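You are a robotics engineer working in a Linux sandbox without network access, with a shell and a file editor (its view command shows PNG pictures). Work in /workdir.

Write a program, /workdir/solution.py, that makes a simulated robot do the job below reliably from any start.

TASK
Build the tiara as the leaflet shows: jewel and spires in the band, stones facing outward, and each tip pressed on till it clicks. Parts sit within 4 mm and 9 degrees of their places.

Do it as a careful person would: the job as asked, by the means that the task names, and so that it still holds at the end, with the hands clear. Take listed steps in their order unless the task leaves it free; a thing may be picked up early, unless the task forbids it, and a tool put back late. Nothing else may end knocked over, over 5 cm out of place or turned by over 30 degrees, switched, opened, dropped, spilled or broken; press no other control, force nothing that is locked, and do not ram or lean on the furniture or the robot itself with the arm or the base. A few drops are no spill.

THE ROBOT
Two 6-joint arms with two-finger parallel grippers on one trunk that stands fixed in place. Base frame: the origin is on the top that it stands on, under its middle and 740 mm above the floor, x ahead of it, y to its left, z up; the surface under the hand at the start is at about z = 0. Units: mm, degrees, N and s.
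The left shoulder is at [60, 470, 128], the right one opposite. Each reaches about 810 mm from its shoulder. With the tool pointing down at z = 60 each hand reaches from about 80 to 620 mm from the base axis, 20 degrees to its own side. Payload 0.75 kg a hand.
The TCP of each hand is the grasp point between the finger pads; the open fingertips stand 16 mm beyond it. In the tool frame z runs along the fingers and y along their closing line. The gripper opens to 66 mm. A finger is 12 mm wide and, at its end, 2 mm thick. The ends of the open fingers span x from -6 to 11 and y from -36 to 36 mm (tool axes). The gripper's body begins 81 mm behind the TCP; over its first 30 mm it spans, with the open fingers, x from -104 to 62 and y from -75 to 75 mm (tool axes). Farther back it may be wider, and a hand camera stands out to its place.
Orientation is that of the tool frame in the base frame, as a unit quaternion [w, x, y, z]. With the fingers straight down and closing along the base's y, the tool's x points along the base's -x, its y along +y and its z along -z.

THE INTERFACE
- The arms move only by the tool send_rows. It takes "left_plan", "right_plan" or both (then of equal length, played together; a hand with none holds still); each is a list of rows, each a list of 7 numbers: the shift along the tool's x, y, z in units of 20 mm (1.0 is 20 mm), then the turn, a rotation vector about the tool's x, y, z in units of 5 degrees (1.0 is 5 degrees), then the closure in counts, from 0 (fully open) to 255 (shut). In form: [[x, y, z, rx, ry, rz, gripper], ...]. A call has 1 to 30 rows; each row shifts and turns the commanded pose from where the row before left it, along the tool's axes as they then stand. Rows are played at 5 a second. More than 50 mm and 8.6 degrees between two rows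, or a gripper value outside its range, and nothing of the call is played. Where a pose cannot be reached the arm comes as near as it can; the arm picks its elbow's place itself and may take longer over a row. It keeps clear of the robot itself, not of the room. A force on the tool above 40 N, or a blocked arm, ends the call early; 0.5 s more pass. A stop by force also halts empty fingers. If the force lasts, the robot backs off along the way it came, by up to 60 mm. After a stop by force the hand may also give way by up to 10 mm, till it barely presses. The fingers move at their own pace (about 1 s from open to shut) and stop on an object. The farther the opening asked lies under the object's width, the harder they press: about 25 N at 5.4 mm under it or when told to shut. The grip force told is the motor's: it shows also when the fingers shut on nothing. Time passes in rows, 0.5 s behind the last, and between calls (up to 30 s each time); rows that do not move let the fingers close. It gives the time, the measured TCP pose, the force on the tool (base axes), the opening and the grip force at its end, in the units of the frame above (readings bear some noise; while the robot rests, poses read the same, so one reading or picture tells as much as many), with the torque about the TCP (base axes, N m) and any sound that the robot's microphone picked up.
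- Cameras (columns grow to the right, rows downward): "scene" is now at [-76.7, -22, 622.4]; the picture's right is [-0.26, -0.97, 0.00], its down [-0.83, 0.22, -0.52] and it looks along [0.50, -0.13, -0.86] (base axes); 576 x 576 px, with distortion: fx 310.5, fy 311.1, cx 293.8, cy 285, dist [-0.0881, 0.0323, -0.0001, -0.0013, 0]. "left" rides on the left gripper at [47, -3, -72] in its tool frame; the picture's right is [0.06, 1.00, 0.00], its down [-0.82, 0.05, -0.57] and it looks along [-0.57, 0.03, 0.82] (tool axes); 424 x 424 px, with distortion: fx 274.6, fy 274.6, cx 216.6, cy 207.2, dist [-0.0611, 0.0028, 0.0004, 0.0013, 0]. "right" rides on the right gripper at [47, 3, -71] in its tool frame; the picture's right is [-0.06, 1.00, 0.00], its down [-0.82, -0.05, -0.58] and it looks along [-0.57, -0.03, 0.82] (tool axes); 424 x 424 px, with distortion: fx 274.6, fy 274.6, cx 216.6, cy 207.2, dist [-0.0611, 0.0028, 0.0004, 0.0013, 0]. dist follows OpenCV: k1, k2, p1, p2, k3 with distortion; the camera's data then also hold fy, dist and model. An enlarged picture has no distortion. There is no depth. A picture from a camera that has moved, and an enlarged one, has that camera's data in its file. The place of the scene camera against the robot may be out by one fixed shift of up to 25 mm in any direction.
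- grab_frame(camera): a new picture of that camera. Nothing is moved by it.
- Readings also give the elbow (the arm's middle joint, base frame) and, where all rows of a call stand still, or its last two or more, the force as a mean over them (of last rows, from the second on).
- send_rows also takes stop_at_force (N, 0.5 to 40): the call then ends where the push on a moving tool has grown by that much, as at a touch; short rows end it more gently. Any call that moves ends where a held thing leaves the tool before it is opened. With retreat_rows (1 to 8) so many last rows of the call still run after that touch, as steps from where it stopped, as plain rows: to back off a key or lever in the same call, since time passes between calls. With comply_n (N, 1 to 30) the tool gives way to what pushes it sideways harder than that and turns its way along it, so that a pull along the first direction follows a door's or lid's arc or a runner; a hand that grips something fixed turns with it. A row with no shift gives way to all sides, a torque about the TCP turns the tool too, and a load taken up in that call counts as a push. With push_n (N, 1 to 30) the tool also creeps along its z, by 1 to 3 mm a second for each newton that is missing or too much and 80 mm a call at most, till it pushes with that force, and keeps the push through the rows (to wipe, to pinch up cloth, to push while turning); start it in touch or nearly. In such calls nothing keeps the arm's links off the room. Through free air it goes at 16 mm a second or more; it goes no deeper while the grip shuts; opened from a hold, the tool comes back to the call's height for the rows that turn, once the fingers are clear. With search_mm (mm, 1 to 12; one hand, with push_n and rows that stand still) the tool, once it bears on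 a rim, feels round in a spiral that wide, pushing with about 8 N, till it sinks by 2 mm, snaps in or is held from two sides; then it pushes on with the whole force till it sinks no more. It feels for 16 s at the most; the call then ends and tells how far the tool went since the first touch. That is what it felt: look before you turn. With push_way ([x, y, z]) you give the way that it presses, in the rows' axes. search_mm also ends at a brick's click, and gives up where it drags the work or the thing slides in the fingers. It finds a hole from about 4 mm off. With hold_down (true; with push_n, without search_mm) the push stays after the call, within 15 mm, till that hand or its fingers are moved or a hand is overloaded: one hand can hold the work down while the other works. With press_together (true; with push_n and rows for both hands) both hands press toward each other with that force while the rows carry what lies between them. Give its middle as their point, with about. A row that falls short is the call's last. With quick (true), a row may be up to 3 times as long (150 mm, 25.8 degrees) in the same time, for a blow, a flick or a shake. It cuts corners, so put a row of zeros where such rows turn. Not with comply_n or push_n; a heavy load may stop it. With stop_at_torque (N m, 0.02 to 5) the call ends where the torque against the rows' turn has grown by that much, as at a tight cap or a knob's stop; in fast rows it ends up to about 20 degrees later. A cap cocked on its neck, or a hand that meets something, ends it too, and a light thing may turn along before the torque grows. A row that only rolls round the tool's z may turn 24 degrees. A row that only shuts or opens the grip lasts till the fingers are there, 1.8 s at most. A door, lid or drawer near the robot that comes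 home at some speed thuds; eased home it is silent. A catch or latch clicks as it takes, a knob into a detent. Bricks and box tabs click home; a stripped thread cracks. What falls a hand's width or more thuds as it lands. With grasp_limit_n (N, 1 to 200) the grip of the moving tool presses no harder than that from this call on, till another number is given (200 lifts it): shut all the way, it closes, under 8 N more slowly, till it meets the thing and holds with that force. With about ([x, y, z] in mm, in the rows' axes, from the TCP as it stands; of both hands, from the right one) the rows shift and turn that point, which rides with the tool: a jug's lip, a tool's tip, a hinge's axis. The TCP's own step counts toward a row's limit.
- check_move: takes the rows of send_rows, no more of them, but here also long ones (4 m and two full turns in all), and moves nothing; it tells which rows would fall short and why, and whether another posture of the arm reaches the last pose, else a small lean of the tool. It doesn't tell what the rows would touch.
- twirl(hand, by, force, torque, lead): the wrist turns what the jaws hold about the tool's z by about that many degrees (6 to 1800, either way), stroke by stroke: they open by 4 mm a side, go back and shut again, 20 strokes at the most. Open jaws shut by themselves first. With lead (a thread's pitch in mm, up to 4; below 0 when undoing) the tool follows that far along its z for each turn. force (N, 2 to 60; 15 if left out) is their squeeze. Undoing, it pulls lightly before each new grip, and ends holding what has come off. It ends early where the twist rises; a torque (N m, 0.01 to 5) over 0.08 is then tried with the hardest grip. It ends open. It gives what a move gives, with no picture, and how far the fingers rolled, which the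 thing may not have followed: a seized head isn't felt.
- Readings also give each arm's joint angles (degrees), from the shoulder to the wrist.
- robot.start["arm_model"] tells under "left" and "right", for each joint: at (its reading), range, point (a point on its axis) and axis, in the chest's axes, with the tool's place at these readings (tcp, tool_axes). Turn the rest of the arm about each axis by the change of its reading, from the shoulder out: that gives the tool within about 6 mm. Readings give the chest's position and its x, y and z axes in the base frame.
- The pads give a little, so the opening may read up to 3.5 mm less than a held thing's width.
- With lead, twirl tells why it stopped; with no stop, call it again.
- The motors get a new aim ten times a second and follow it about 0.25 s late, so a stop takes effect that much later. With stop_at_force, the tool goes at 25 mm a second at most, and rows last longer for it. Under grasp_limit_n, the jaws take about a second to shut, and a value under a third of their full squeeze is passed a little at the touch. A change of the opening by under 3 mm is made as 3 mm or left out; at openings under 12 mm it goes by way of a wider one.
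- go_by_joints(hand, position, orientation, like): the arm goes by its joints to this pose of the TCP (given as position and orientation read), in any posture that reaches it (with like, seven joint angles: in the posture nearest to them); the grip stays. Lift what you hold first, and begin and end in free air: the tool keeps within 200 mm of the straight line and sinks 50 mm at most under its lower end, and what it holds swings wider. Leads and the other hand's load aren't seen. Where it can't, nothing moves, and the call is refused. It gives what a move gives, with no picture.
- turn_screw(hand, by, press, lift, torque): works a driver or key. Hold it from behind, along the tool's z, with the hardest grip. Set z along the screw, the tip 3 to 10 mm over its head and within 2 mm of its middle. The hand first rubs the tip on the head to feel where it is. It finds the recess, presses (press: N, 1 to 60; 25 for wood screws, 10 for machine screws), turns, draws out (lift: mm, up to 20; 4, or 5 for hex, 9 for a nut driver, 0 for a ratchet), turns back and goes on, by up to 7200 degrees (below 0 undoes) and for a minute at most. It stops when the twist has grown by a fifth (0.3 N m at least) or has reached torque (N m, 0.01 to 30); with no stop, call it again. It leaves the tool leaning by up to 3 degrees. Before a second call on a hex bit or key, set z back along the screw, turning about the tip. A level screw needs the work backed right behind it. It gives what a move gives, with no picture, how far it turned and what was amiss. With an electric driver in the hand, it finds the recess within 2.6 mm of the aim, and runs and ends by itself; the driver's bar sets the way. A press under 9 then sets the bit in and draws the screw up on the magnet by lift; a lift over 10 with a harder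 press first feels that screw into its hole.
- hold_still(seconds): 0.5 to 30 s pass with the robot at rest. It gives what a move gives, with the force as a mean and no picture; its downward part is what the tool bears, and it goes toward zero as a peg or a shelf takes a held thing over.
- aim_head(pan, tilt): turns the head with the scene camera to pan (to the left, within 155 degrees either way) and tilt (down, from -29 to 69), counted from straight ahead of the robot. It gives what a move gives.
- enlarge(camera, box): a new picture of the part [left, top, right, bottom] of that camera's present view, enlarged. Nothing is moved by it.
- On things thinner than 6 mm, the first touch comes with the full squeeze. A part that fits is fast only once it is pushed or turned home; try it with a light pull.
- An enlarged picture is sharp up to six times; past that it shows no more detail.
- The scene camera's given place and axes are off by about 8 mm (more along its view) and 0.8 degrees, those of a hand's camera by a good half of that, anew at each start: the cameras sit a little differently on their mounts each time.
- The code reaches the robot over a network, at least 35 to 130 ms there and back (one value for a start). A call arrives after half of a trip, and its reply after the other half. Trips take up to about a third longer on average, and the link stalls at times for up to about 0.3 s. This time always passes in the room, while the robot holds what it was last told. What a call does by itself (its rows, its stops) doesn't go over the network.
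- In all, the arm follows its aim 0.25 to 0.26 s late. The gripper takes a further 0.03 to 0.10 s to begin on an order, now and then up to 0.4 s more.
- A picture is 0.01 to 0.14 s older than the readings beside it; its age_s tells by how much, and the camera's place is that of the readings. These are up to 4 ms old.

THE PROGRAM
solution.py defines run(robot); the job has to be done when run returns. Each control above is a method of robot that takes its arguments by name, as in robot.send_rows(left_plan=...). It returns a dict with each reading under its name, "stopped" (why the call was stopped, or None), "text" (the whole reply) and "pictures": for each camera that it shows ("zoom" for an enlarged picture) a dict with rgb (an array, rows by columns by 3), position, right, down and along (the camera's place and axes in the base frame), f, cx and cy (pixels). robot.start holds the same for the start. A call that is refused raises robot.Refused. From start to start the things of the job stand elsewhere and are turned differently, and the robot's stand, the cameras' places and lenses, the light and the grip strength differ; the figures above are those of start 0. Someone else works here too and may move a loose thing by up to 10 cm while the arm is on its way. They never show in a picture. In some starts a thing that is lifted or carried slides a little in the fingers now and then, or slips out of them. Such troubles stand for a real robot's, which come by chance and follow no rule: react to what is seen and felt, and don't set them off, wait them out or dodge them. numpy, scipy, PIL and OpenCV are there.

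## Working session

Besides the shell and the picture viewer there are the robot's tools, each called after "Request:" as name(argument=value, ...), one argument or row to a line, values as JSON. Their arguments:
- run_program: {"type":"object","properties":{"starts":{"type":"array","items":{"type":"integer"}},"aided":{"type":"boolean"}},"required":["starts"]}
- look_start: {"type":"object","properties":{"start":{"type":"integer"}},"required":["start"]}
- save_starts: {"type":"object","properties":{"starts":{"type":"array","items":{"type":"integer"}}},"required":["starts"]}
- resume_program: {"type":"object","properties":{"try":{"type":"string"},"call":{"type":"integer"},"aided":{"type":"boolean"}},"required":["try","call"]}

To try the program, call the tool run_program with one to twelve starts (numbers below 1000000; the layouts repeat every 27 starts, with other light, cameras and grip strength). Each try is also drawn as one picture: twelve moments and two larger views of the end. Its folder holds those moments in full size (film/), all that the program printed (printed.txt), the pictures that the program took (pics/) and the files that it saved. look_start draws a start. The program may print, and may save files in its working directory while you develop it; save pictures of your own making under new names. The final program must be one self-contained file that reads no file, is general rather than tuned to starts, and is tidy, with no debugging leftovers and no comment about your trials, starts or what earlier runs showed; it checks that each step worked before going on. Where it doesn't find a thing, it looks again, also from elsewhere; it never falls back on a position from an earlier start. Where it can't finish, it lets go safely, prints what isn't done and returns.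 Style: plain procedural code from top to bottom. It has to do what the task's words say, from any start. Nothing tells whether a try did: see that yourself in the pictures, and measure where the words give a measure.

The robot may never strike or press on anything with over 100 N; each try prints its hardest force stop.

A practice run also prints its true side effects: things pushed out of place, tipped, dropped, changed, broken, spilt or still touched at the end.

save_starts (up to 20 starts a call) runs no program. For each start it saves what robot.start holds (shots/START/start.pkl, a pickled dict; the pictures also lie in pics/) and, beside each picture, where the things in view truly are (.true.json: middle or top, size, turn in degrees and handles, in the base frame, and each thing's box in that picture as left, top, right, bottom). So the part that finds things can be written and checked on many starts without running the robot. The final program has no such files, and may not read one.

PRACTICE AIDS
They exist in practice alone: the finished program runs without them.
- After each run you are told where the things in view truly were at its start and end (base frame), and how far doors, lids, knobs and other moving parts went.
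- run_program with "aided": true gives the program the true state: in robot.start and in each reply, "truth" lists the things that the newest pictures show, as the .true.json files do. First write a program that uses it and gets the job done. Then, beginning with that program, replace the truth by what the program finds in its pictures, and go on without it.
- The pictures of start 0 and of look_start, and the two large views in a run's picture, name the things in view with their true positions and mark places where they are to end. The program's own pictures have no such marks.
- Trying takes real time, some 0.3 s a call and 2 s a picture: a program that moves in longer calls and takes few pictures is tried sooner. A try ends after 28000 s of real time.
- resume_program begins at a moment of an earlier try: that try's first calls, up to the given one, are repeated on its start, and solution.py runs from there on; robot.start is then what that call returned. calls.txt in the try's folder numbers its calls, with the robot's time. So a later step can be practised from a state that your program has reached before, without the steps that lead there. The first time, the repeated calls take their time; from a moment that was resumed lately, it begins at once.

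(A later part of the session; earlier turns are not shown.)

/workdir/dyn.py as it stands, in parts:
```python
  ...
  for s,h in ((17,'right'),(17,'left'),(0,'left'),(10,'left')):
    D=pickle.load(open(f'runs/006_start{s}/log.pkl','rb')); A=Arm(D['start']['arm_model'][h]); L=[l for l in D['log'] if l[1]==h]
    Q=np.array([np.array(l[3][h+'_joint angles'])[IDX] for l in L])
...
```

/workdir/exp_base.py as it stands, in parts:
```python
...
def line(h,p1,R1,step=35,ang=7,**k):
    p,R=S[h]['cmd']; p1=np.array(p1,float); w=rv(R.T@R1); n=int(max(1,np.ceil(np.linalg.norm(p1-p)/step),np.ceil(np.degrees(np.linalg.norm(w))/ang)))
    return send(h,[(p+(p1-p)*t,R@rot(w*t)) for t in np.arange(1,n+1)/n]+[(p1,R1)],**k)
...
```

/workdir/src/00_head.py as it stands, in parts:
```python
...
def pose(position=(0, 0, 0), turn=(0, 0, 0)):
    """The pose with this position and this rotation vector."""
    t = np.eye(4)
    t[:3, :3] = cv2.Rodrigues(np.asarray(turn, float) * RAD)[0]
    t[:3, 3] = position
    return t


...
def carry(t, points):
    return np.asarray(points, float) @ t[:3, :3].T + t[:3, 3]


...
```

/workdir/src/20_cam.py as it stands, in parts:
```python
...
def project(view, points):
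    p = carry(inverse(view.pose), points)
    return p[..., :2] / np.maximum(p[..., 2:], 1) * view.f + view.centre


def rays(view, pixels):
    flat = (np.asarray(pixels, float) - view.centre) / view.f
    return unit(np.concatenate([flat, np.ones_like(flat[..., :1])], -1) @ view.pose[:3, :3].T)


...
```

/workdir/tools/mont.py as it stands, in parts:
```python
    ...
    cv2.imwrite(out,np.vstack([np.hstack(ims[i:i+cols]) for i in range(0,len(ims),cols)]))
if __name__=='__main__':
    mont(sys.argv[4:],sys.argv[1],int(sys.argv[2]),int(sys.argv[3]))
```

```bash
cd /workdir && cat src/20_cam.py src/30_cal.py src/dbg.py e4.py e4b.py
```

```text
# ---------------------------------------------------------------- cameras

def project(view, points):
    p = carry(inverse(view.pose), points)
    return p[..., :2] / np.maximum(p[..., 2:], 1) * view.f + view.centre


def rays(view, pixels):
    flat = (np.asarray(pixels, float) - view.centre) / view.f
    return unit(np.concatenate([flat, np.ones_like(flat[..., :1])], -1) @ view.pose[:3, :3].T)


def on_level(view, pixels, z):
    """Where the lines of sight through these pixels meet the level plane at height z."""
    ray, eye = rays(view, pixels), view.pose[:3, 3]
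    return eye + ray * (z - eye[2]) / np.minimum(ray[..., 2:], -1e-3)


def sample(image, pixels):
    flat = np.asarray(pixels, np.float32).reshape(-1, 2)
    width = min(len(flat), 1024) or 1
    grid = np.vstack([flat, np.zeros((-len(flat) % width + width, 2), np.float32)]).reshape(-1, width, 2)
    values = cv2.remap(image, grid, None, cv2.INTER_LINEAR, borderMode=cv2.BORDER_REPLICATE)
    return values.reshape(-1, *image.shape[2:])[:len(flat)].reshape(np.shape(pixels)[:-1] + image.shape[2:])


def in_picture(view, pixels, margin=4):
    return ((pixels > margin) & (pixels < len(view.rgb) - 1 - margin)).all(-1)


def camera_pose(cell, arm, q=None):
    """Where the arm's camera truly is; with no arm, the scene camera."""
    return cell.scene_pose if arm is None else tool_of(arm, q) @ arm.mount


def look(cell, arm, point=None, span=0.0):
    """A picture without distortion: the whole view, or enlarged to span mm around a point."""
    name = arm.name if arm else 'scene'
    lens = cell.robot.start['pictures'][name]
    size = len(lens['rgb'])
    box = [0, 0, size, size]
    if point is not None:
        p = carry(inverse(camera_pose(cell, arm)), point)
        flat = p[:2] / max(p[2], 1)
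        radius = min(flat @ flat, 1.5)
        middle = flat * (1 + lens['dist'][0] * radius + lens['dist'][1] * radius ** 2) * lens['f']
        half = np.clip(span / 2 * lens['f'] / max(p[2], 1), size / 12, size / 2)
        middle = np.clip(middle + [lens['cx'], lens['cy']], half, size - half)
        box = [int(round(edge)) for edge in (*(middle - half), *(middle + half))]
    picture = cell.robot.enlarge(camera=name, box=box)['pictures']['zoom']
    view = Record(arm=arm, rgb=np.asarray(picture['rgb'], np.float32), f=picture['f'], q=None,
                  centre=np.array([picture['cx'], picture['cy']]))
    if arm:
        view.q = joints_for(Record(bent_links=arm.links), picture_pose(picture) @ inverse(arm.given_mount), arm.q)
        view.q = arm.q if view.q is None else view.q
        view.opening = arm.opening
    view.pose = camera_pose(cell, arm, view.q)
    log_view(cell, view)  #DBG
    return view


def hue_maps(view):
    """How much bluer than the table's wood each pixel is, and how bright against that wood."""
    rgb = cv2.GaussianBlur(view.rgb, (0, 0), 1.0) + 6
    blue, light = np.log(rgb[..., 2] / rgb[..., 0]), rgb.mean(2)
    bright = light > min(80, np.percentile(light, 90))
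    wood = np.percentile(blue[bright], 10)
    return blue - wood, light / np.median(light[bright & (blue <= wood + 0.1)])


# ---------------------------------------------------------------- calibration
# One Kalman filter holds the places of the three mats, the scene camera's error and, for each arm,
# a small shift and turn at every joint, at the tool and at the camera. It is fed with the mats' edges.

MAT_TOP = 8.0
MAT_HALF_SIZES = np.array([[105.9, 90.9], [105.9, 95.9], [105.9, 75.9]])
SPIRE_MAT, BAND_MAT, TIP_MAT = range(3)
ERRORS_AT = {'scene': slice(9, 15), 'left': slice(15, 63), 'right': slice(63, 111)}


def start_filter(cell):
    spread = np.tile([0.35] * 3 + [0.06] * 3, (8, 1))
    spread[0] = [0.9] * 3 + [0.4] * 3
    spread[7] = [4.0] * 3 + [0.35] * 3
    for joint, axis in enumerate(JOINT_AXES):
        spread[joint, 3:] += axis * (0.45 if joint < 3 else 2.0)
    cell.state = np.zeros(111)
    cell.covariance = np.diag(np.r_[[30, 30, 3] * 3, [15] * 3, [0.8] * 3, spread.ravel(), spread.ravel()] ** 2)
    use_state(cell, cell.state)


def use_state(cell, state):
    cell.state = state
    cell.mats = [pose((x, y, MAT_TOP), Z * yaw) for x, y, yaw in state[:9].reshape(3, 3)]
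    cell.scene_pose = picture_pose(cell.robot.start['pictures']['scene']) @ pose(*state[9:15].reshape(2, 3))
    for arm in cell.arms:
        errors = [pose(*error) for error in state[ERRORS_AT[arm.name]].reshape(8, 2, 3)]
        arm.bent_links = [link @ error for link, error in zip(arm.links, errors)]
        arm.mount = arm.given_mount @ errors[7]


def camera_sensitivity(cell, view):
    """How the camera of this view shifts and turns with each number of the filter's state."""
    frames = [view.pose] if view.arm is None else chain(view.arm.bent_links, view.q) + [view.pose]
    blocks = []
    for f in frames:
        axes = f[:3, :3]
        blocks.append(np.block([[axes, np.cross(axes.T, view.pose[:3, 3] - f[:3, 3]).T * RAD], [0 * axes, axes]]))
    matrix = np.zeros((6, len(cell.state)))
    matrix[:, ERRORS_AT[view.arm.name if view.arm else 'scene']] = np.hstack(blocks)
    return matrix


def pixel_rates(view, points, normals, pivot):
    """How far the points move along their normals in the picture when they shift, or turn about the pivot."""
    p = carry(inverse(view.pose), points)
    inward = -(normals * p[:, :2]).sum(1) / p[:, 2]
    rate = np.column_stack([normals, inward]) @ view.pose[:3, :3].T * view.f / p[:, 2:]
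    return np.hstack([rate, np.cross(points - pivot, rate) * RAD])


def felt_mask(view):
    blue, light = hue_maps(view)
    return (blue > 0.45) & (light < 0.68) & (light > 0.15), (blue < 0.25) & (light > 0.28)


def felt_border(view):
    """Pixels where felt meets wood, with their normals toward the wood."""
    felt, wood = felt_mask(view)
    felt = cv2.morphologyEx(felt.astype(np.uint8), cv2.MORPH_OPEN, np.ones((3, 3)))
    outlines = cv2.findContours(felt, cv2.RETR_EXTERNAL, cv2.CHAIN_APPROX_NONE)[0]
    pixels = np.vstack([np.zeros((1, 2))] + [line[::2, 0] for line in outlines if len(line) > 60])
    soft = cv2.GaussianBlur(felt.astype(np.float32), (0, 0), 2.5)
    normals = -unit(sample(np.dstack([cv2.Sobel(soft, -1, 1, 0), cv2.Sobel(soft, -1, 0, 1)]), pixels))
    steps = np.arange(-3, 4.01, 0.5)
    red = sample(cv2.GaussianBlur(view.rgb[..., 0], (0, 0), 0.8), pixels[:, None] + steps[:, None] * normals[:, None])
    slope = red[:, 2:] - red[:, :-2]
    weight = np.maximum(slope - 0.6 * slope.max(1, keepdims=True), 0) + 1e-9
    pixels = pixels + normals * ((weight * steps[1:-1]).sum(1) / weight.sum(1))[:, None]
    keep = in_picture(view, pixels, 6) & (slope.max(1) > 8) & (np.abs(steps[1:-1][slope.argmax(1)] - 0.5) < 2.6)
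    keep &= sample(wood.astype(np.float32), pixels + 2.5 * normals) > 0.4
    return pixels[keep], normals[keep]


def border_misses(cell, view, pixels, normals, reach):
    """Pairs border pixels with the mats' sides: their distances, and how these change with camera and mats."""
    corners = np.array([[1, 1, 0], [-1, 1, 0], [-1, -1, 0], [1, -1, 0]])
    starts = np.array([carry(mat, corners * [*half, 0]) for mat, half in zip(cell.mats, MAT_HALF_SIZES)])
    sides = (np.roll(starts, -1, 1) - starts).reshape(-1, 3)
    starts = starts.reshape(-1, 3)
    share = ((on_level(view, pixels, MAT_TOP)[:, None] - starts) * sides).sum(2) / (sides ** 2).sum(1)
    nearest = starts + np.clip(share, 0, 1)[..., None] * sides
    seen = project(view, nearest)
    outward = unit(project(view, nearest + sides / 500) - seen) @ [[0, 1], [-1, 0]]
    distance = np.linalg.norm(pixels[:, None] - seen, axis=2) + 1e3 * ((outward * normals[:, None]).sum(2) < 0.85)
    index = np.flatnonzero(distance.min(1) < reach)
    side = distance[index].argmin(1)
    points, outward = nearest[index, side], outward[index, side]
    by_mats = np.zeros((len(index), len(cell.state)))
    for m, mat in enumerate(cell.mats):
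        rates = pixel_rates(view, points, outward, mat[:3, 3])[:, [0, 1, 5]]
        by_mats[:, 3 * m:3 * m + 3] = rates * (side // 4 == m)[:, None]
    misses = ((pixels[index] - seen[index, side]) * outward).sum(1)
    return misses, -pixel_rates(view, points, outward, view.pose[:3, 3]), by_mats


def calibrate(cell, view, reaches=(60, 40, 25, 15, 8, 4, 2.5, 1.5, 1.2)):
    """Updates the filter with the mats' edges in this view, if they fit. Tells whether they did."""
    pixels, normals = felt_border(view)
    if len(pixels) < 60:
        return False
    prior, count = cell.state, len(cell.state)
    information = np.zeros((count + 6, count + 6))
    information[:count, :count] = np.linalg.inv(cell.covariance)
    information[count:, count:] = np.diag(np.array([0.15] * 3 + [0.02] * 3) ** -2.0)
    change = np.zeros(count + 6)
    for reach in reaches:
        view.pose = nudged(camera_pose(cell, view.arm, view.q), change[count:])
        misses, by_camera, by_mats = border_misses(cell, view, pixels, normals, reach)
        rows = np.hstack([by_camera @ camera_sensitivity(cell, view) + by_mats, by_camera])
        noise = max(reach / 3, 0.6)
        weights = 1 / (noise ** 2 + 4 * misses ** 2)
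        total = information + rows.T @ (rows * weights[:, None])
        change = np.linalg.solve(total, rows.T @ (weights * (misses + rows @ change)))
        use_state(cell, prior + change[:count])
    surprise = change @ information @ change
    good = len(misses) > max(50, 0.6 * len(pixels)) and surprise < 45
    note('cal', view.arm and view.arm.name, len(misses), len(pixels), 'rms %.2f surprise %.1f' % (misses.std() if len(misses) else 0, surprise), good)  #DBG
    if good:
        cell.covariance = np.linalg.inv(total)[:count, :count]
    else:
        use_state(cell, prior)
    view.pose = camera_pose(cell, view.arm, view.q)
    return good


def top_view(view, image, z, x_range, y_range, grain=1.0):
    """The image laid out on the level plane at height z, with the base coordinates of its cells."""
    x, y = np.meshgrid(np.arange(*x_range, grain), np.arange(*y_range, grain), indexing='ij')
    points = np.dstack([x, y, np.full_like(x, z)])
    pixels = project(view, points)
    inside = in_picture(view, pixels, 1)
    return sample(image, pixels) * inside.reshape(inside.shape + (1,) * (image.ndim - 2)), points


def find_mats(cell):
    """Finds the three felt mats, which lie side by side, in the scene picture."""
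    view = look(cell, None)
    felt, points = top_view(view, felt_mask(view)[0].astype(np.float32), MAT_TOP, (20, 560), (-650, 350))
    felt = cv2.morphologyEx((felt > 0.5).astype(np.uint8), cv2.MORPH_OPEN, np.ones((3, 3)))
    felt = cv2.morphologyEx(felt, cv2.MORPH_CLOSE, np.ones((11, 11)))
    count, labels, stats, _ = cv2.connectedComponentsWithStats(felt)
    found = []
    for label in 1 + np.argsort(-stats[1:, cv2.CC_STAT_AREA]):
        (x, y), sides, yaw = cv2.minAreaRect(points[labels == label][:, :2].astype(np.float32))
        if 120 < min(sides) and max(sides) < 250 and len(found) < 3:
            found.append([x, y, (yaw + 45) % 90 - 45])
    if len(found) < 3:
        return False
    use_state(cell, np.r_[np.ravel(sorted(found, key=lambda mat: -mat[1])), cell.state[9:]])
    return calibrate(cell, view, (12, 8, 5, 3, 2, 1.5, 1.2))


import pickle, time
np.set_printoptions(precision=2, suppress=True, linewidth=200)
DBG = Record(moves=[], views=[], lines=[], tag='', calls=0, t0=time.time(), keep=True)
def note(*a):
    DBG.lines.append('[%d v%d] ' % (DBG.calls, len(DBG.views)) + ' '.join(str(x) for x in a))
def log_move(cell, arm, reply):
    DBG.calls += 1
    DBG.moves.append(dict(call=DBG.calls, tag=DBG.tag, arm=arm.name, aim=arm.aim.copy(), q=arm.q.copy(), bias=arm.bias.copy(), tool=tool_of(arm), force=arm.force, opening=arm.opening, time=reply['time'], grip_force=reply[arm.name + '_grip_force'], extra={k: v for k, v in reply.items() if k != 'text' and not k.startswith(('left', 'right', 'chest', 'head', 'pictures', 'time'))}))
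    if reply['stopped']: note('STOP', reply['stopped'])
    for line in reply['text'].split('\n'):
        if not line.startswith(('left', 'right', 'chest', 'head', 'time')): note('TEXT', line)
def log_view(cell, view):
    DBG.calls += 1
    view.index = len(DBG.views)
    DBG.views.append(dict(call=DBG.calls, tag=DBG.tag, arm=view.arm and view.arm.name, f=view.f, centre=view.centre, q=view.q, pose=view.pose.copy(), opening=getattr(view, 'opening', None), mount=view.arm and view.arm.mount.copy()))
    DBG.views[-1]['png'] = cv2.imencode('.jpg', view.rgb.astype(np.uint8)[:, :, ::-1], [cv2.IMWRITE_JPEG_QUALITY, 98, cv2.IMWRITE_JPEG_SAMPLING_FACTOR, cv2.IMWRITE_JPEG_SAMPLING_FACTOR_444])[1]
def plain(x):
    if isinstance(x, Record): return {k: plain(v) for k, v in vars(x).items() if k not in ('robot', 'reply')} | {'__rec': 1}
    if isinstance(x, (list, tuple)): return [plain(v) for v in x]
    return x
def dump(cell):
    open('notes.txt', 'w').write('\n'.join(DBG.lines) + '\nreal %.0f s\n' % (time.time() - DBG.t0))
    start = dict(cell.robot.start)
    pickle.dump(dict(moves=DBG.moves, views=DBG.views, cell=plain(cell), start=start), open('log.pkl', 'wb'))
def facing(arm, point, azimuth, lean, distance, up=0.2):
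    """tool pose whose camera sees the point from this distance, a little beyond the fingertips"""
    t = tool_pose((0, 0, 0), azimuth, lean)
    return shifted(t, point - carry(t @ arm.mount, unit([0, -up, 1]) * distance))
def go(cell, arm, target, opening=None, rest=3):
    q = joints_for(arm, target)
    assert q is not None and abs(q[5]) < 172 and 12 < q[4] < 124, q
    follow(cell, arm, [q], opening=opening, rest=rest)
def setup(robot):
    cell = Record(robot=robot)
    cell.left, cell.right = cell.arms = [make_arm(robot, 'left'), make_arm(robot, 'right')]
    start_filter(cell)
    return cell
def park(cell, arm):
    t = tool_of(arm); go(cell, arm, shifted(t, Z * max(0, 200 - t[2, 3])), rest=0)
    go(cell, arm, tool_pose((330, 400 if arm is cell.left else -420, 230), 180))
def basic_cal(cell):
    for arm in cell.arms: park(cell, arm)
    print(find_mats(cell))
    for m in cell.mats: calibrate(cell, look(cell, None, m[:3, 3], 330))
    S, B, T = cell.mats
    for arm, views in ((cell.right, [(B, (-40, -90), 180, 0), (B, (-60, 20), -120, 20), (S, (-20, -70), -90, 25), (B, (-70, -60), -60, 10), (B, (0, -90), -20, -20), (T, (-70, 20), 90, -10), (B, (-60, 80), 150, -15)]),
                       (cell.left, [(S, (-40, -70), 180, 0), (S, (-60, 40), 120, 20), (B, (-20, 60), 90, 25), (S, (-70, -60), 60, 10), (S, (0, 0), 20, -20), (S, (-70, 60), -90, -10), (S, (-60, -20), -150, -15)])):
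        DBG.tag = 'cal'
        for mat, (x, y), az, lean in views:
            t = facing(arm, carry(mat, (x, y, 0)), az, lean, 270)
            t[2, 3] = max(t[2, 3], 150); t[0, 3] = min(t[0, 3], 330)
            try: go(cell, arm, t)
            except AssertionError as e: note('skip', az, e); continue
            calibrate(cell, look(cell, arm))
        park(cell, arm)
def run(robot):
    cell = setup(robot)
    try: body(cell)
    finally: dump(cell)
def body(cell):
    truth = cell.robot.start['truth']; basic_cal(cell); L, R = cell.arms
    band = np.array(truth[0]['centre'])
    # fingers
    for arm in cell.arms:
        go(cell, arm, tool_pose((230, 330 if arm is L else -300, 200), 0 if arm is L else -10, 0))
        DBG.tag = 'finger'
        for w in (66.5, 50, 30, 12):
            play(cell, arm, [arm.aim] * 5, opening=w); look(cell, arm)
            for s in (-1, 1): look(cell, arm, carry(tool_of(arm), (0, s * (w / 2 + 3), 8)), 36)
        play(cell, arm, [arm.aim] * 5, opening=66.5); park(cell, arm)
    # band from above
    DBG.tag = 'band'
    for az, lean, pt in ((180, -25, (-65, 0, 8)), (-130, 25, (-60, -30, 0)), (-90, -25, (-20, -65, 8))):
        go(cell, R, facing(R, band + pt, az, lean, 175, 0.25)); look(cell, R)
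        for d in ((0, 0, 0), (5, 25, 0), (5, -25, 0)): look(cell, R, band + pt + d, 45)
    # loose tips
    DBG.tag = 'tips'
    for t in truth:
        if 'tip' in t['name'] and t['centre'][0] < 445 and t['centre'][1] > -460:
            c = np.array(t['centre'], float)
            for az, lean in ((180, -10), (-110, 25)):
                try: go(cell, R, shifted(facing(R, c, az, lean, 150, 0.3), 0 * Z))
                except AssertionError: continue
                look(cell, R, c, 35); note(t)
    park(cell, R)
    # spires from the front and from the side
    DBG.tag = 'spires'
    sp = [t for t in truth if 'spire' in t['name'] or 'jewel' in t['name']]
    for t in sp:
        c = np.array(t['centre'], float)
        if c[0] < 310:
            go(cell, L, facing(L, c + 10 * Z, 170, 25, 190, 0.35)); look(cell, L, c, 95); look(cell, L, c + Z * (t['size'][2] / 2 - 10), 30); look(cell, L, c * [1, 1, 0] + 22 * Z, 30); note(t)
    for t in (sp[0], sp[4], sp[5]):
        c = np.array(t['centre'], float)
        go(cell, L, facing(L, c + 10 * Z, 90, 15, 200, 0.3)); look(cell, L, c, 95); note(t)
    park(cell, L)
    # the right gripper as the left camera sees it
    DBG.tag = 'gripper'
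    for az, lean in ((180, 0), (-90, 0), (90, -20)):
        go(cell, R, tool_pose((270, -150, 170), az, lean), opening=20)
        c = carry(tool_of(R), (0, 0, -70))
        go(cell, L, facing(L, c, 100, 40, 330, 0.15)); note('R', tool_of(R).tolist())
        v = look(cell, L, c, 300); DBG.views[-1]['other'] = tool_of(R)
        v = look(cell, L, carry(tool_of(R), (0, 0, -15)), 90); DBG.views[-1]['other'] = tool_of(R)
```

Request:
run_program(
  starts=[17],
  aided=true,
)

```text
start 17: the program ran to its end; ended at 215 s after 146 calls; force stops 0; side effects: none; picture: runs/009_start17/film.png
truly, at the start (base frame, mm): tiara band middle [319.0, -165.0, 17.0], turned -90.0 degrees; front jewel middle [286.0, 74.0, 29.0], turned -91.0 degrees; shortest spire middle [287.0, -20.0, 33.0], turned -91.0 degrees; short spire middle [355.0, -21.0, 38.0], turned -91.0 degrees; medium spire middle [357.0, 73.0, 42.0], turned -91.0 degrees; tall spire middle [425.0, 71.0, 47.0], turned -91.0 degrees; tallest spire middle [292.0, 121.0, 53.0], turned -91.0 degrees; tall spire middle [426.0, 118.0, 47.0], turned -91.0 degrees; medium spire middle [356.0, 26.0, 42.0], turned -91.0 degrees; short spire middle [288.0, 27.0, 38.0], turned -91.0 degrees; shortest spire middle [358.0, 120.0, 33.0], turned -91.0 degrees; crystal tip middle [427.0, -273.0, 9.0], turned 66.0 degrees; pearl tip middle [199.0, -480.0, 8.0], turned 107.0 degrees; crystal tip middle [439.0, -492.0, 7.0], turned -146.0 degrees; pearl tip middle [397.0, -444.0, 16.0], turned 67.0 degrees; crystal tip middle [474.0, -168.0, 7.0], turned 45.0 degrees
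truly, at the end (base frame, mm): tiara band middle [319.0, -165.0, 17.0], turned -90.0 degrees; front jewel middle [286.0, 74.0, 29.0], turned -91.0 degrees; shortest spire middle [287.0, -20.0, 33.0], turned -91.0 degrees; short spire middle [355.0, -21.0, 38.0], turned -91.0 degrees; medium spire middle [357.0, 73.0, 42.0], turned -91.0 degrees; tall spire middle [425.0, 71.0, 47.0], turned -91.0 degrees; tallest spire middle [292.0, 121.0, 53.0], turned -91.0 degrees; tall spire middle [426.0, 118.0, 47.0], turned -91.0 degrees; medium spire middle [356.0, 26.0, 42.0], turned -91.0 degrees; short spire middle [288.0, 27.0, 38.0], turned -91.0 degrees; shortest spire middle [358.0, 120.0, 33.0], turned -91.0 degrees; pearl tip middle [199.0, -480.0, 8.0], turned 107.0 degrees; crystal tip middle [439.0, -492.0, 7.0], turned -146.0 degrees; pearl tip middle [397.0, -444.0, 16.0], turned 67.0 degrees; crystal tip middle [474.0, -168.0, 7.0], turned 45.0 degrees; pearl tip middle [189.0, -191.0, 8.0], turned 48.0 degrees
True
```

```bash
cd /workdir && cat runs/009_start17/notes.txt | cut -c1-250 | head -80; cat tools/mont.py; cat > tools/lg.py <<'E'
import pickle, numpy as np, cv2, sys
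sys.path.insert(0,'/workdir/tools')
from mont import mont
def load(d):
    return pickle.load(open(d+'/log.pkl','rb'))
def img(v): return cv2.imdecode(v['png'],1)
def sheet(views, out, cols, size, ids=None):
    ims=[]
    for i,v in enumerate(views):
        im=cv2.resize(img(v),(size,size),interpolation=cv2.INTER_AREA if size<len(img(v)) else cv2.INTER_CUBIC)
        cv2.putText(im,str(ids[i] if ids else i),(4,16),0,0.55,(0,255,255),2)
        ims.append(im)
    while len(ims)%cols: ims.append(0*ims[0])
    cv2.imwrite(out,np.vstack([np.hstack(ims[i:i+cols]) for i in range(0,len(ims),cols)]))
if __name__=='__main__':
    L=load(sys.argv[1]); sel=sys.argv[2]
    if sel[0].isdigit():
        ids=[]
        for p in sel.split(','):
            a=p.split('-'); ids+=list(range(int(a[0]),int(a[-1])+1))
    else: ids=[i for i,v in enumerate(L['views']) if v['tag']==sel]
    print(ids, img(L['views'][ids[0]]).shape)
    sheet([L['views'][i] for i in ids],'/workdir/v/s.png',int(sys.argv[3]),int(sys.argv[4]),ids)
E
python tools/lg.py runs/009_start17 band 4 400
```

```text
[5 v1] cal None 184 240 rms 0.16 surprise 0.2 True
[6 v2] cal None 620 695 rms 0.07 surprise 31.7 True
[7 v3] cal None 903 912 rms 0.06 surprise 9.1 True
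[8 v4] cal None 593 615 rms 0.08 surprise 7.0 True
[10 v5] cal right 384 410 rms 0.13 surprise 4.4 True
[12 v6] cal right 324 382 rms 0.09 surprise 2.0 True
[14 v7] cal right 320 330 rms 0.14 surprise 1.7 True
[16 v8] cal right 344 359 rms 0.09 surprise 2.4 True
[18 v9] cal right 430 441 rms 0.11 surprise 8.6 True
[21 v10] cal right 373 380 rms 0.08 surprise 3.5 True
[23 v11] cal right 327 349 rms 0.13 surprise 1.2 True
[27 v12] cal left 354 403 rms 0.14 surprise 2.9 True
[29 v13] cal left 261 331 rms 0.22 surprise 5.6 True
[31 v14] cal left 396 437 rms 0.22 surprise 3.2 True
[33 v15] cal left 272 299 rms 0.16 surprise 1.1 True
[35 v16] cal left 295 336 rms 0.11 surprise 0.6 True
[38 v17] cal left 146 170 rms 0.09 surprise 1.7 True
[40 v18] cal left 249 280 rms 0.13 surprise 1.5 True
[101 v55] {'name': 'crystal tip', 'centre': [427.0, -273.0, 9.0], 'size': [14.0, 14.0, 17.0], 'yaw': 66.0, 'tilt': 149, 'foot_top_z': [-3.0, 20.0]}
[103 v56] {'name': 'crystal tip', 'centre': [427.0, -273.0, 9.0], 'size': [14.0, 14.0, 17.0], 'yaw': 66.0, 'tilt': 149, 'foot_top_z': [-3.0, 20.0]}
[105 v57] {'name': 'pearl tip', 'centre': [397.0, -444.0, 16.0], 'size': [14.0, 14.0, 15.0], 'yaw': 67.0, 'tilt': 0, 'foot_top_z': [8.0, 23.0]}
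[107 v58] {'name': 'pearl tip', 'centre': [397.0, -444.0, 16.0], 'size': [14.0, 14.0, 15.0], 'yaw': 67.0, 'tilt': 0, 'foot_top_z': [8.0, 23.0]}
[113 v61] {'name': 'front jewel', 'centre': [286.0, 74.0, 29.0], 'size': [25.0, 9.0, 38.0], 'yaw': -91.0, 'tilt': 2, 'foot_top_z': [10.0, 49.0]}
[117 v64] {'name': 'shortest spire', 'centre': [287.0, -20.0, 33.0], 'size': [21.0, 4.0, 46.0], 'yaw': -91.0, 'tilt': 0, 'foot_top_z': [10.0, 57.0]}
[121 v67] {'name': 'tallest spire', 'centre': [292.0, 121.0, 53.0], 'size': [21.0, 4.0, 87.0], 'yaw': -91.0, 'tilt': 2, 'foot_top_z': [10.0, 97.0]}
[125 v70] {'name': 'short spire', 'centre': [288.0, 27.0, 38.0], 'size': [21.0, 4.0, 56.0], 'yaw': -91.0, 'tilt': 0, 'foot_top_z': [10.0, 66.0]}
[127 v71] {'name': 'front jewel', 'centre': [286.0, 74.0, 29.0], 'size': [25.0, 9.0, 38.0], 'yaw': -91.0, 'tilt': 2, 'foot_top_z': [10.0, 49.0]}
[129 v72] {'name': 'tall spire', 'centre': [425.0, 71.0, 47.0], 'size': [21.0, 4.0, 75.0], 'yaw': -91.0, 'tilt': 0, 'foot_top_z': [10.0, 85.0]}
[131 v73] {'name': 'tallest spire', 'centre': [292.0, 121.0, 53.0], 'size': [21.0, 4.0, 87.0], 'yaw': -91.0, 'tilt': 2, 'foot_top_z': [10.0, 97.0]}
[135 v73] R [[-0.9999825087453774, 0.004326617490728213, -0.00403268947356398, 269.7982708330035], [0.004392491838362618, 0.9998546798693819, -0.01647195066607477, -150.52263738506736], [0.003960835612744652, -0.01648937610659083, -0.9998561957886065
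[139 v75] R [[-0.0021099995070960526, -0.9999530249991525, 0.00946021654740264, 273.93245410479716], [-0.9999977632758887, 0.002111287210797624, 0.00012613299749080503, -149.8967938021123], [-0.00014610030660106322, -0.009459929246945688, -0.99995524
[144 v77] R [[-0.0020783487681043833, 0.9999414168230231, 0.010622776866836405, 271.29426330951816], [0.9410264345814215, -0.0016383091548109884, 0.33832907850507066, -152.67434666658434], [0.3383266615053788, 0.01069947966387789, -0.9409679012854514
real 110 s
import sys,cv2,numpy as np
def mont(files,out,cols=2,size=None):
    ims=[cv2.imread(f) if isinstance(f,str) else f for f in files]
    if size is None: size=max(i.shape[0] for i in ims)
    ims=[cv2.resize(i,(size,size),interpolation=cv2.INTER_CUBIC if size>=i.shape[0] else cv2.INTER_AREA) for i in ims]
    for i,f in zip(ims,files):
        if isinstance(f,str): cv2.putText(i,f.split('/')[-1][:-4],(3,12),0,0.4,(0,255,0),1)
    while len(ims)%cols: ims.append(np.zeros_like(ims[0]))
    cv2.imwrite(out,np.vstack([np.hstack(ims[i:i+cols]) for i in range(0,len(ims),cols)]))
if __name__=='__main__':
    mont(sys.argv[4:],sys.argv[1],int(sys.argv[2]),int(sys.argv[3]))
[42, 43, 44, 45, 46, 47, 48, 49, 50, 51, 52, 53] (424, 424, 3)
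```

View /workdir/v/s.png

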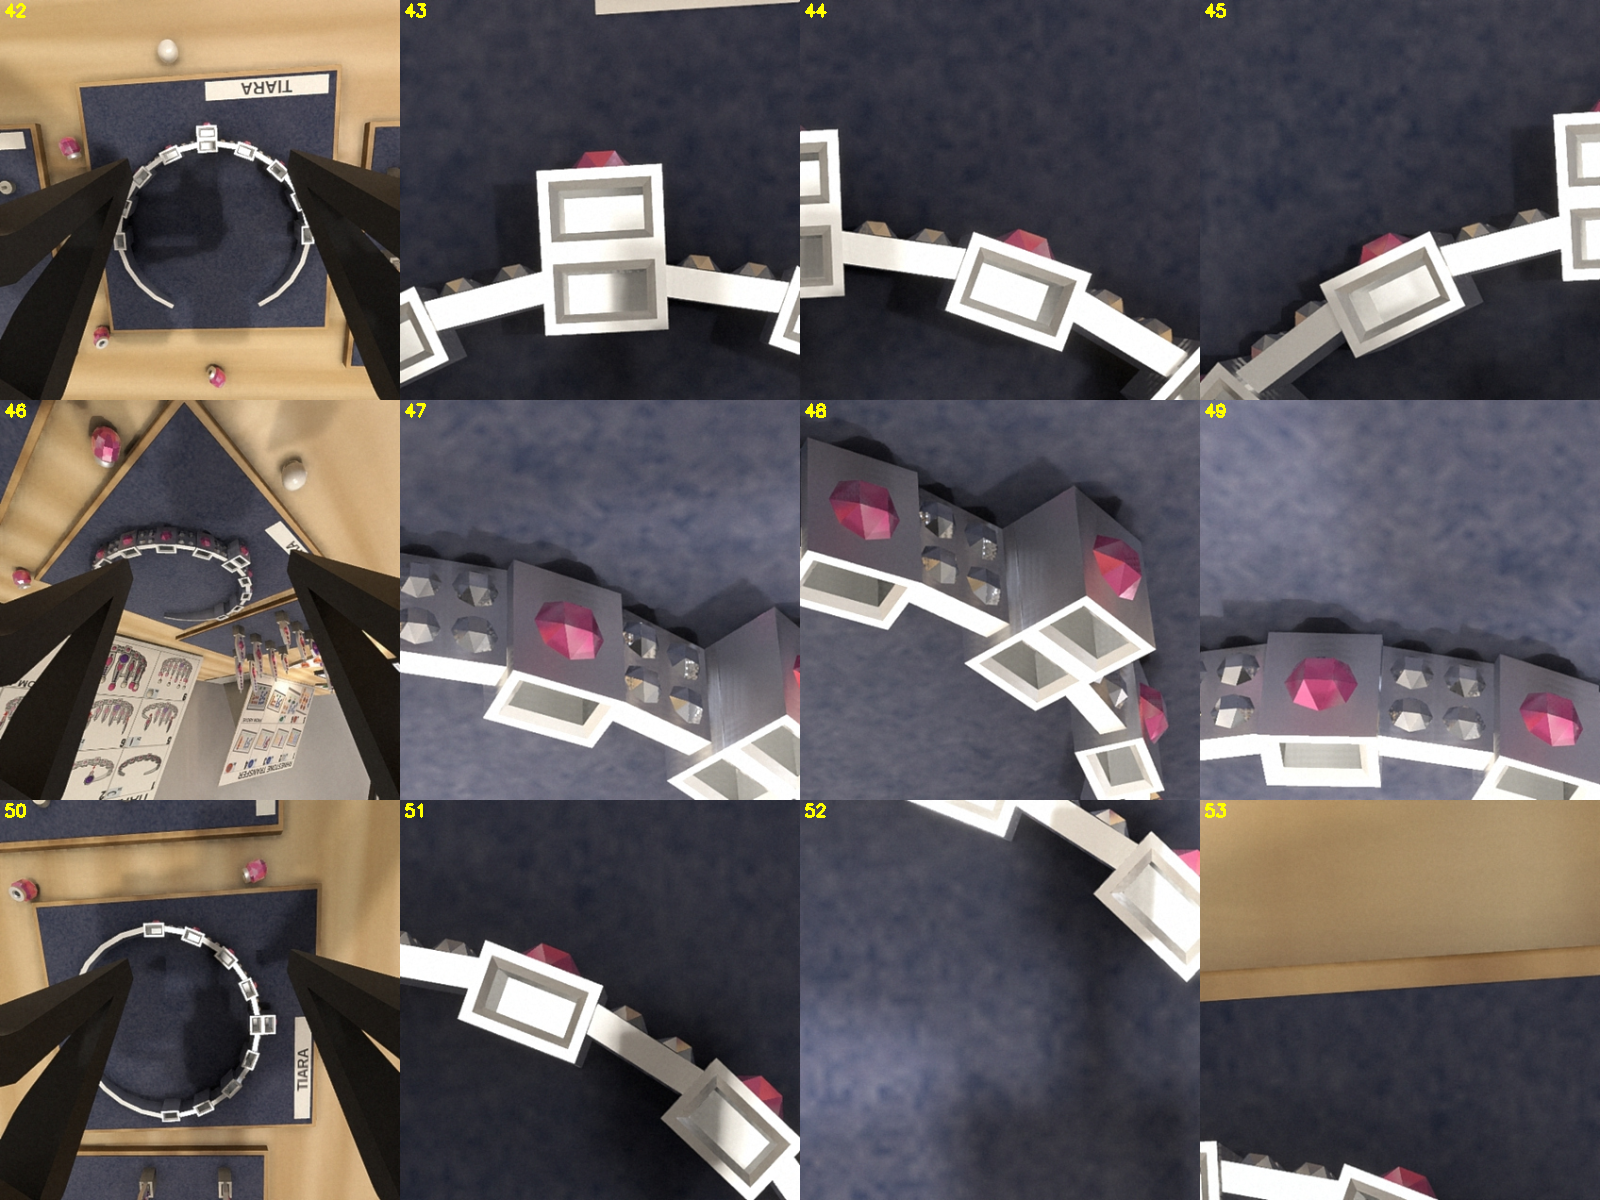

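```bash
cd /workdir && python tools/lg.py runs/009_start17 spires 5 380; cp v/s.png v/s1.png; python tools/lg.py runs/009_start17 54-57,73-78 5 380
```

```text
[58, 59, 60, 61, 62, 63, 64, 65, 66, 67, 68, 69, 70, 71, 72] (424, 424, 3)
[54, 55, 56, 57, 73, 74, 75, 76, 77, 78] (424, 424, 3)
```

View /workdir/v/s1.png

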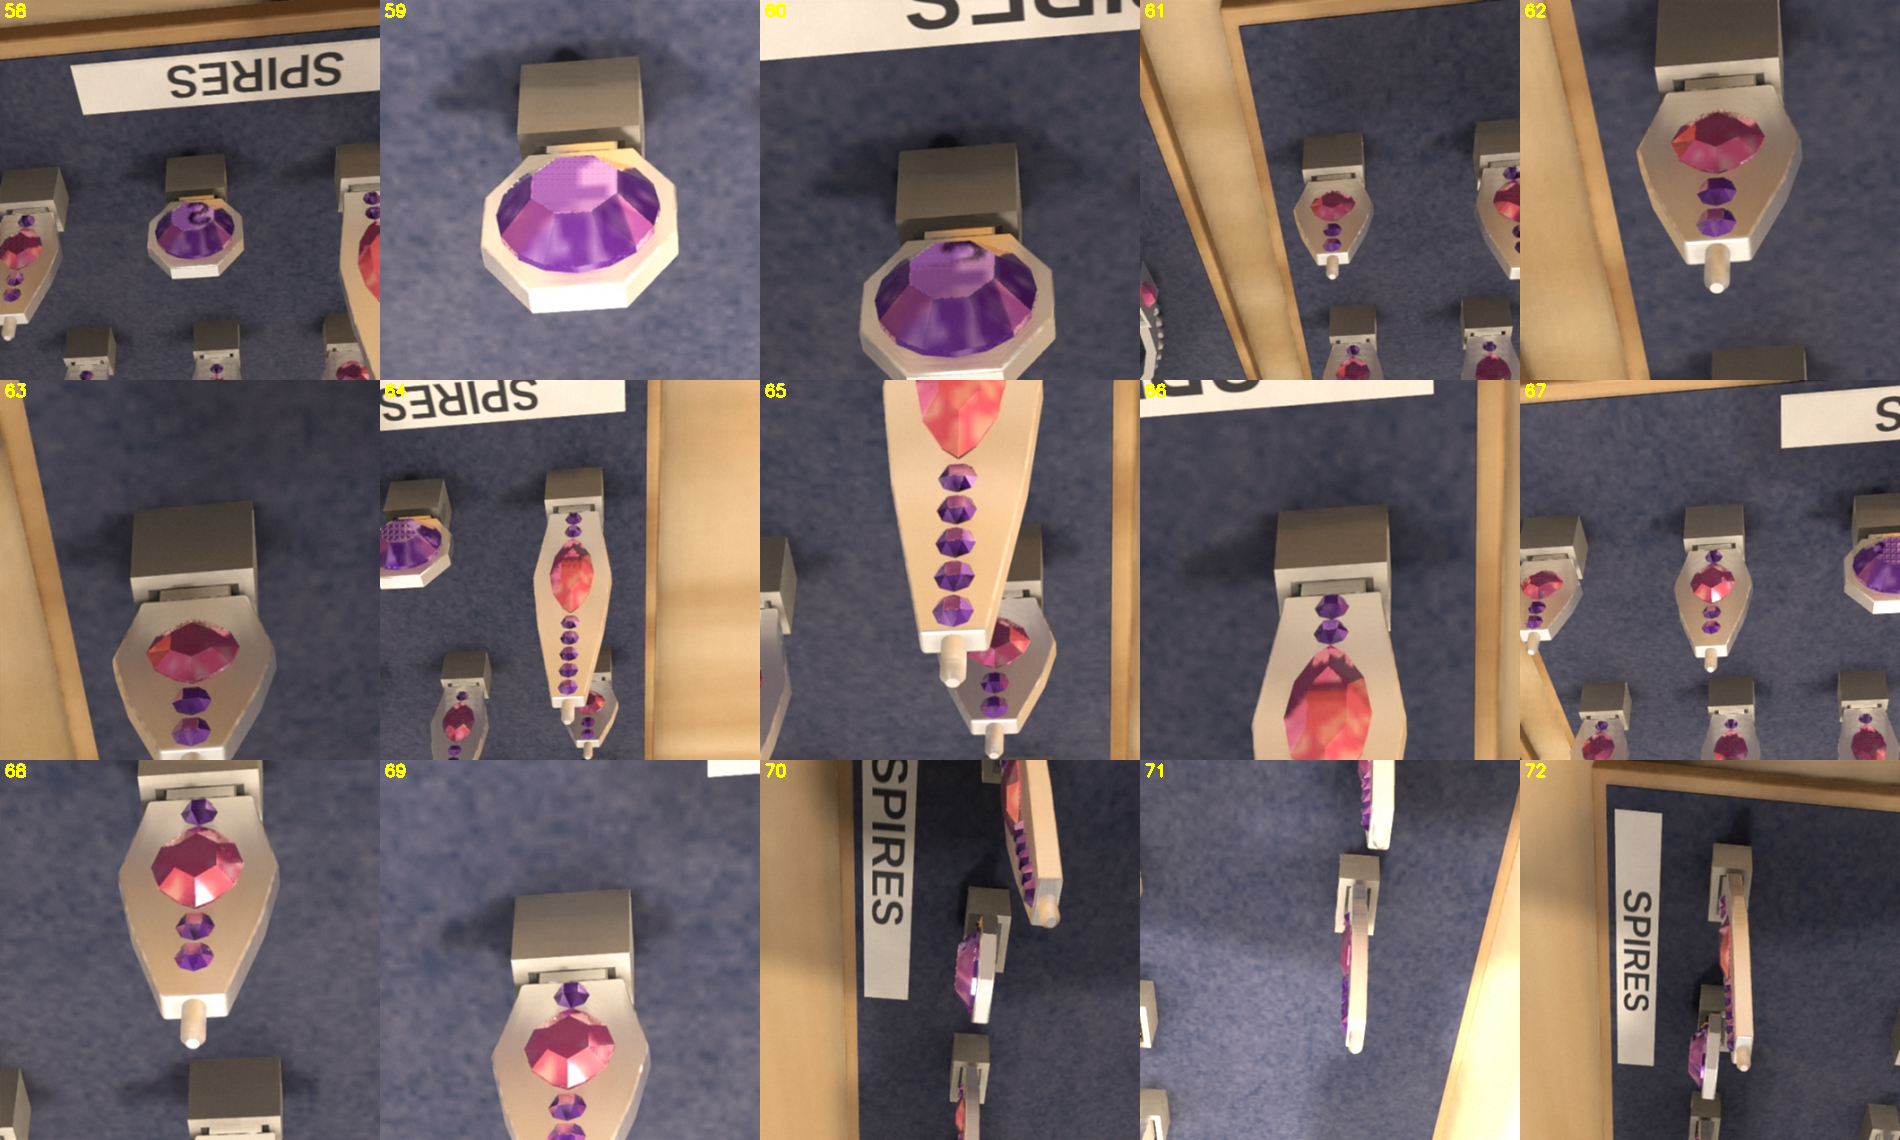

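View /workdir/v/s.png

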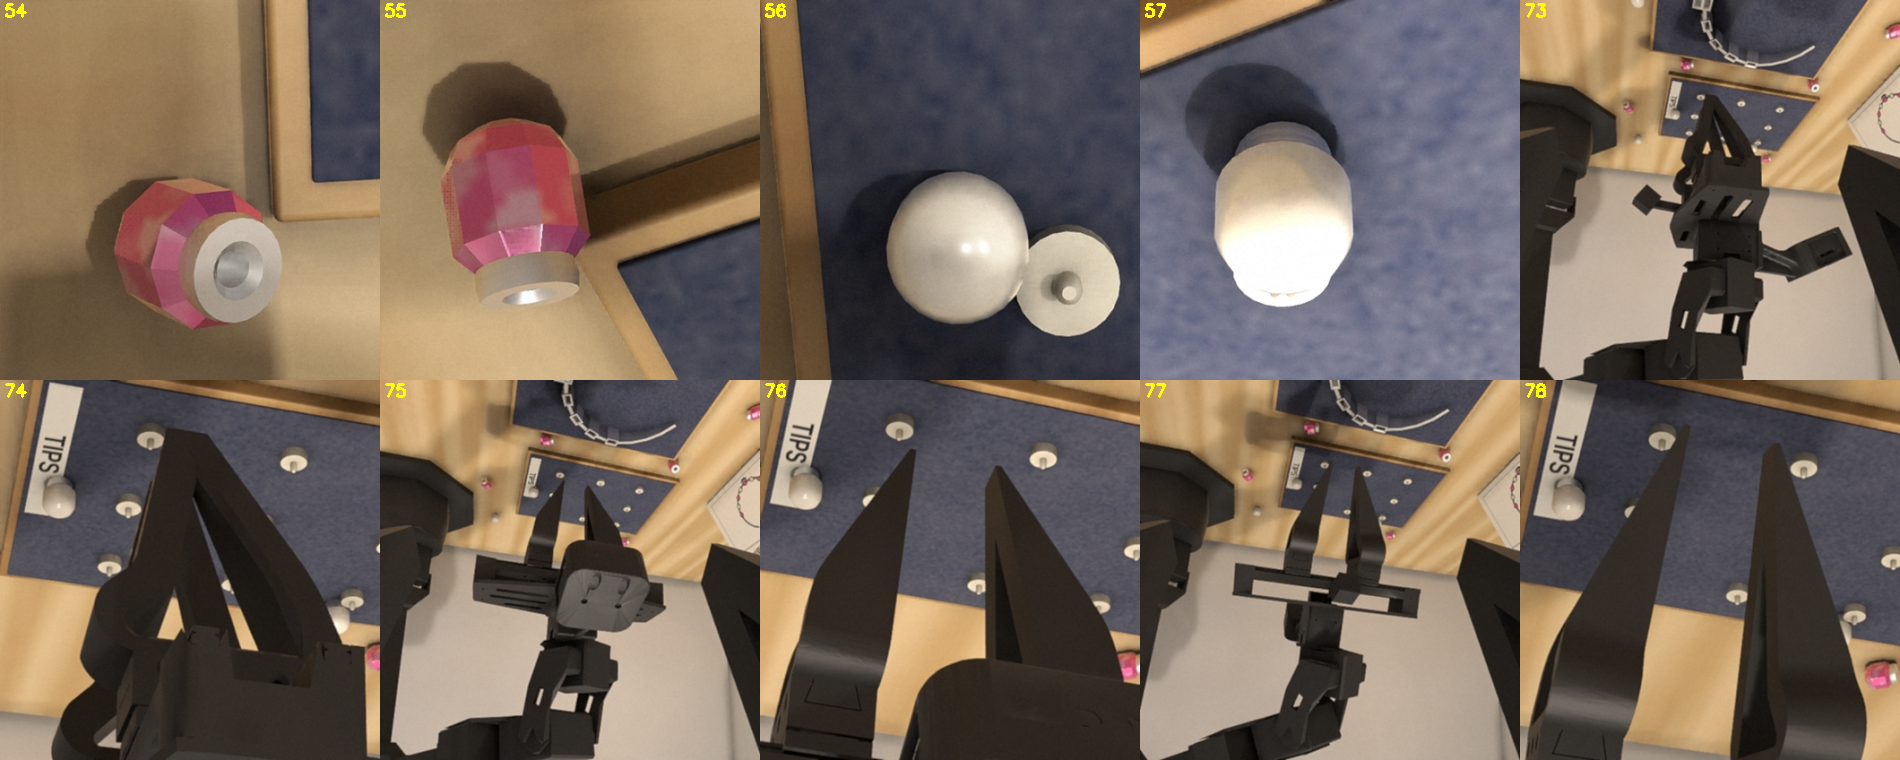

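```bash
cd /workdir && cat > tools/env.py <<'E'
# loads the program's sources into one namespace for offline work
import sys, pickle, glob, json, os, time
sys.path.insert(0,'/workdir/tools')
for _f in sorted(glob.glob('/workdir/src/[0-9]*.py'))+['/workdir/src/dbg.py']:
    exec(compile(open(_f).read(), _f, 'exec'))
from mont import mont
def unplain(x):
    if isinstance(x, dict) and x.get('__rec'): return Record(**{k: unplain(v) for k, v in x.items() if k != '__rec'})
    if isinstance(x, list): return [unplain(v) for v in x]
    return x
def load(d):
    L = pickle.load(open(d + '/log.pkl', 'rb'))
    cell = L['cell'] if isinstance(L['cell'], Record) else unplain(L['cell'])
    cell.left, cell.right = cell.arms
    cell.robot = Record(start=L['start'])
    views = []
    for i, v in enumerate(L['views']):
        r = Record(**v); r.index = i; r.arm = getattr(cell, v['arm']) if v['arm'] else None
        views.append(r)
    return cell, views, L['moves']
def pic(v):
    v.rgb = cv2.imdecode(v.png, 1)[:, :, ::-1].astype(np.float32); return v
def plane(v, T, xr, yr, g=0.05, grid=2):
    """picture laid on the xy plane of pose T, with a grid; x to the right, y up"""
    xs = np.arange(xr[0], xr[1], g); ys = np.arange(yr[1], yr[0], -g)
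    x, y = np.meshgrid(xs, ys)
    px = project(v, carry(T, np.dstack([x, y, 0 * x]))).astype(np.float32)
    im = cv2.remap(pic(v).rgb, px, None, cv2.INTER_CUBIC).clip(0, 255).astype(np.uint8)[:, :, ::-1].copy()
    o = im.copy()
    for a in np.arange(np.ceil(xr[0] / grid) * grid, xr[1], grid):
        c = int(round((a - xr[0]) / g)); cv2.line(o, (c, 0), (c, 9999), (0, 255, 0), 1); cv2.putText(im, '%g' % a, (c + 2, 12), 0, 0.38, (0, 255, 255), 1); cv2.putText(o, '%g' % a, (c + 2, 12), 0, 0.38, (0, 255, 255), 1)
    for a in np.arange(np.ceil(yr[0] / grid) * grid, yr[1], grid):
        c = int(round((yr[1] - a) / g)); cv2.line(o, (0, c), (9999, c), (0, 255, 0), 1); cv2.putText(im, '%g' % a, (2, c - 2), 0, 0.38, (0, 255, 255), 1); cv2.putText(o, '%g' % a, (2, c - 2), 0, 0.38, (0, 255, 255), 1)
    return cv2.addWeighted(im, 0.7, o, 0.3, 0)
def side(ims, out='/workdir/v/s.png'):
    h = max(i.shape[0] for i in ims)
    cv2.imwrite(out, np.hstack([np.vstack([i, np.zeros((h - len(i), i.shape[1], 3), np.uint8)]) for i in ims]))
def triangulate(vs, pxs):
    A = np.zeros((3, 3)); b = np.zeros(3)
    for v, p in zip(vs, pxs):
        r = rays(v, np.array(p, float)); M = np.eye(3) - np.outer(r, r); A += M; b += M @ v.pose[:3, 3]
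    return np.linalg.solve(A, b)
E
cat > t1.py <<'E'
exec(open('tools/env.py').read())
cell,V,M=load('runs/009_start17')
k=424/400
# corners of the double socket's top in 43 and 48
print(triangulate([V[43],V[48]],[np.array([537-400,171])*k,np.array([1155-800,650-400])*k]), triangulate([V[43],V[48]],[np.array([662-400,164])*k,np.array([1088-800,598-400])*k]))
print(triangulate([V[43],V[48]],[np.array([546-400,335])*k,np.array([1035-800,711-400])*k]), triangulate([V[43],V[48]],[np.array([668-400,329])*k,np.array([965-800,663-400])*k]))
print(triangulate([V[43],V[48]],[np.array([662-400,164])*k,np.array([1155-800,650-400])*k]), triangulate([V[43],V[48]],[np.array([537-400,171])*k,np.array([1088-800,598-400])*k]))
print(V[43].pose[:3,3])
side([plane(V[43],pose((319,-165,24)),(-85,-55),(-16,16),0.04), plane(V[42],pose((319,-165,24)),(-90,80),(-85,85),0.2,10)])
E
python t1.py
```

```text
[ 247.31 -169.22   33.52] [ 252.16 -159.68   17.05]
[ 264.8  -169.02   33.51] [ 271.61 -160.02   16.84]
[ 249.69 -157.42   25.38] [ 249.6  -171.61   25.6 ]
[ 266.86 -159.34  197.67]
```

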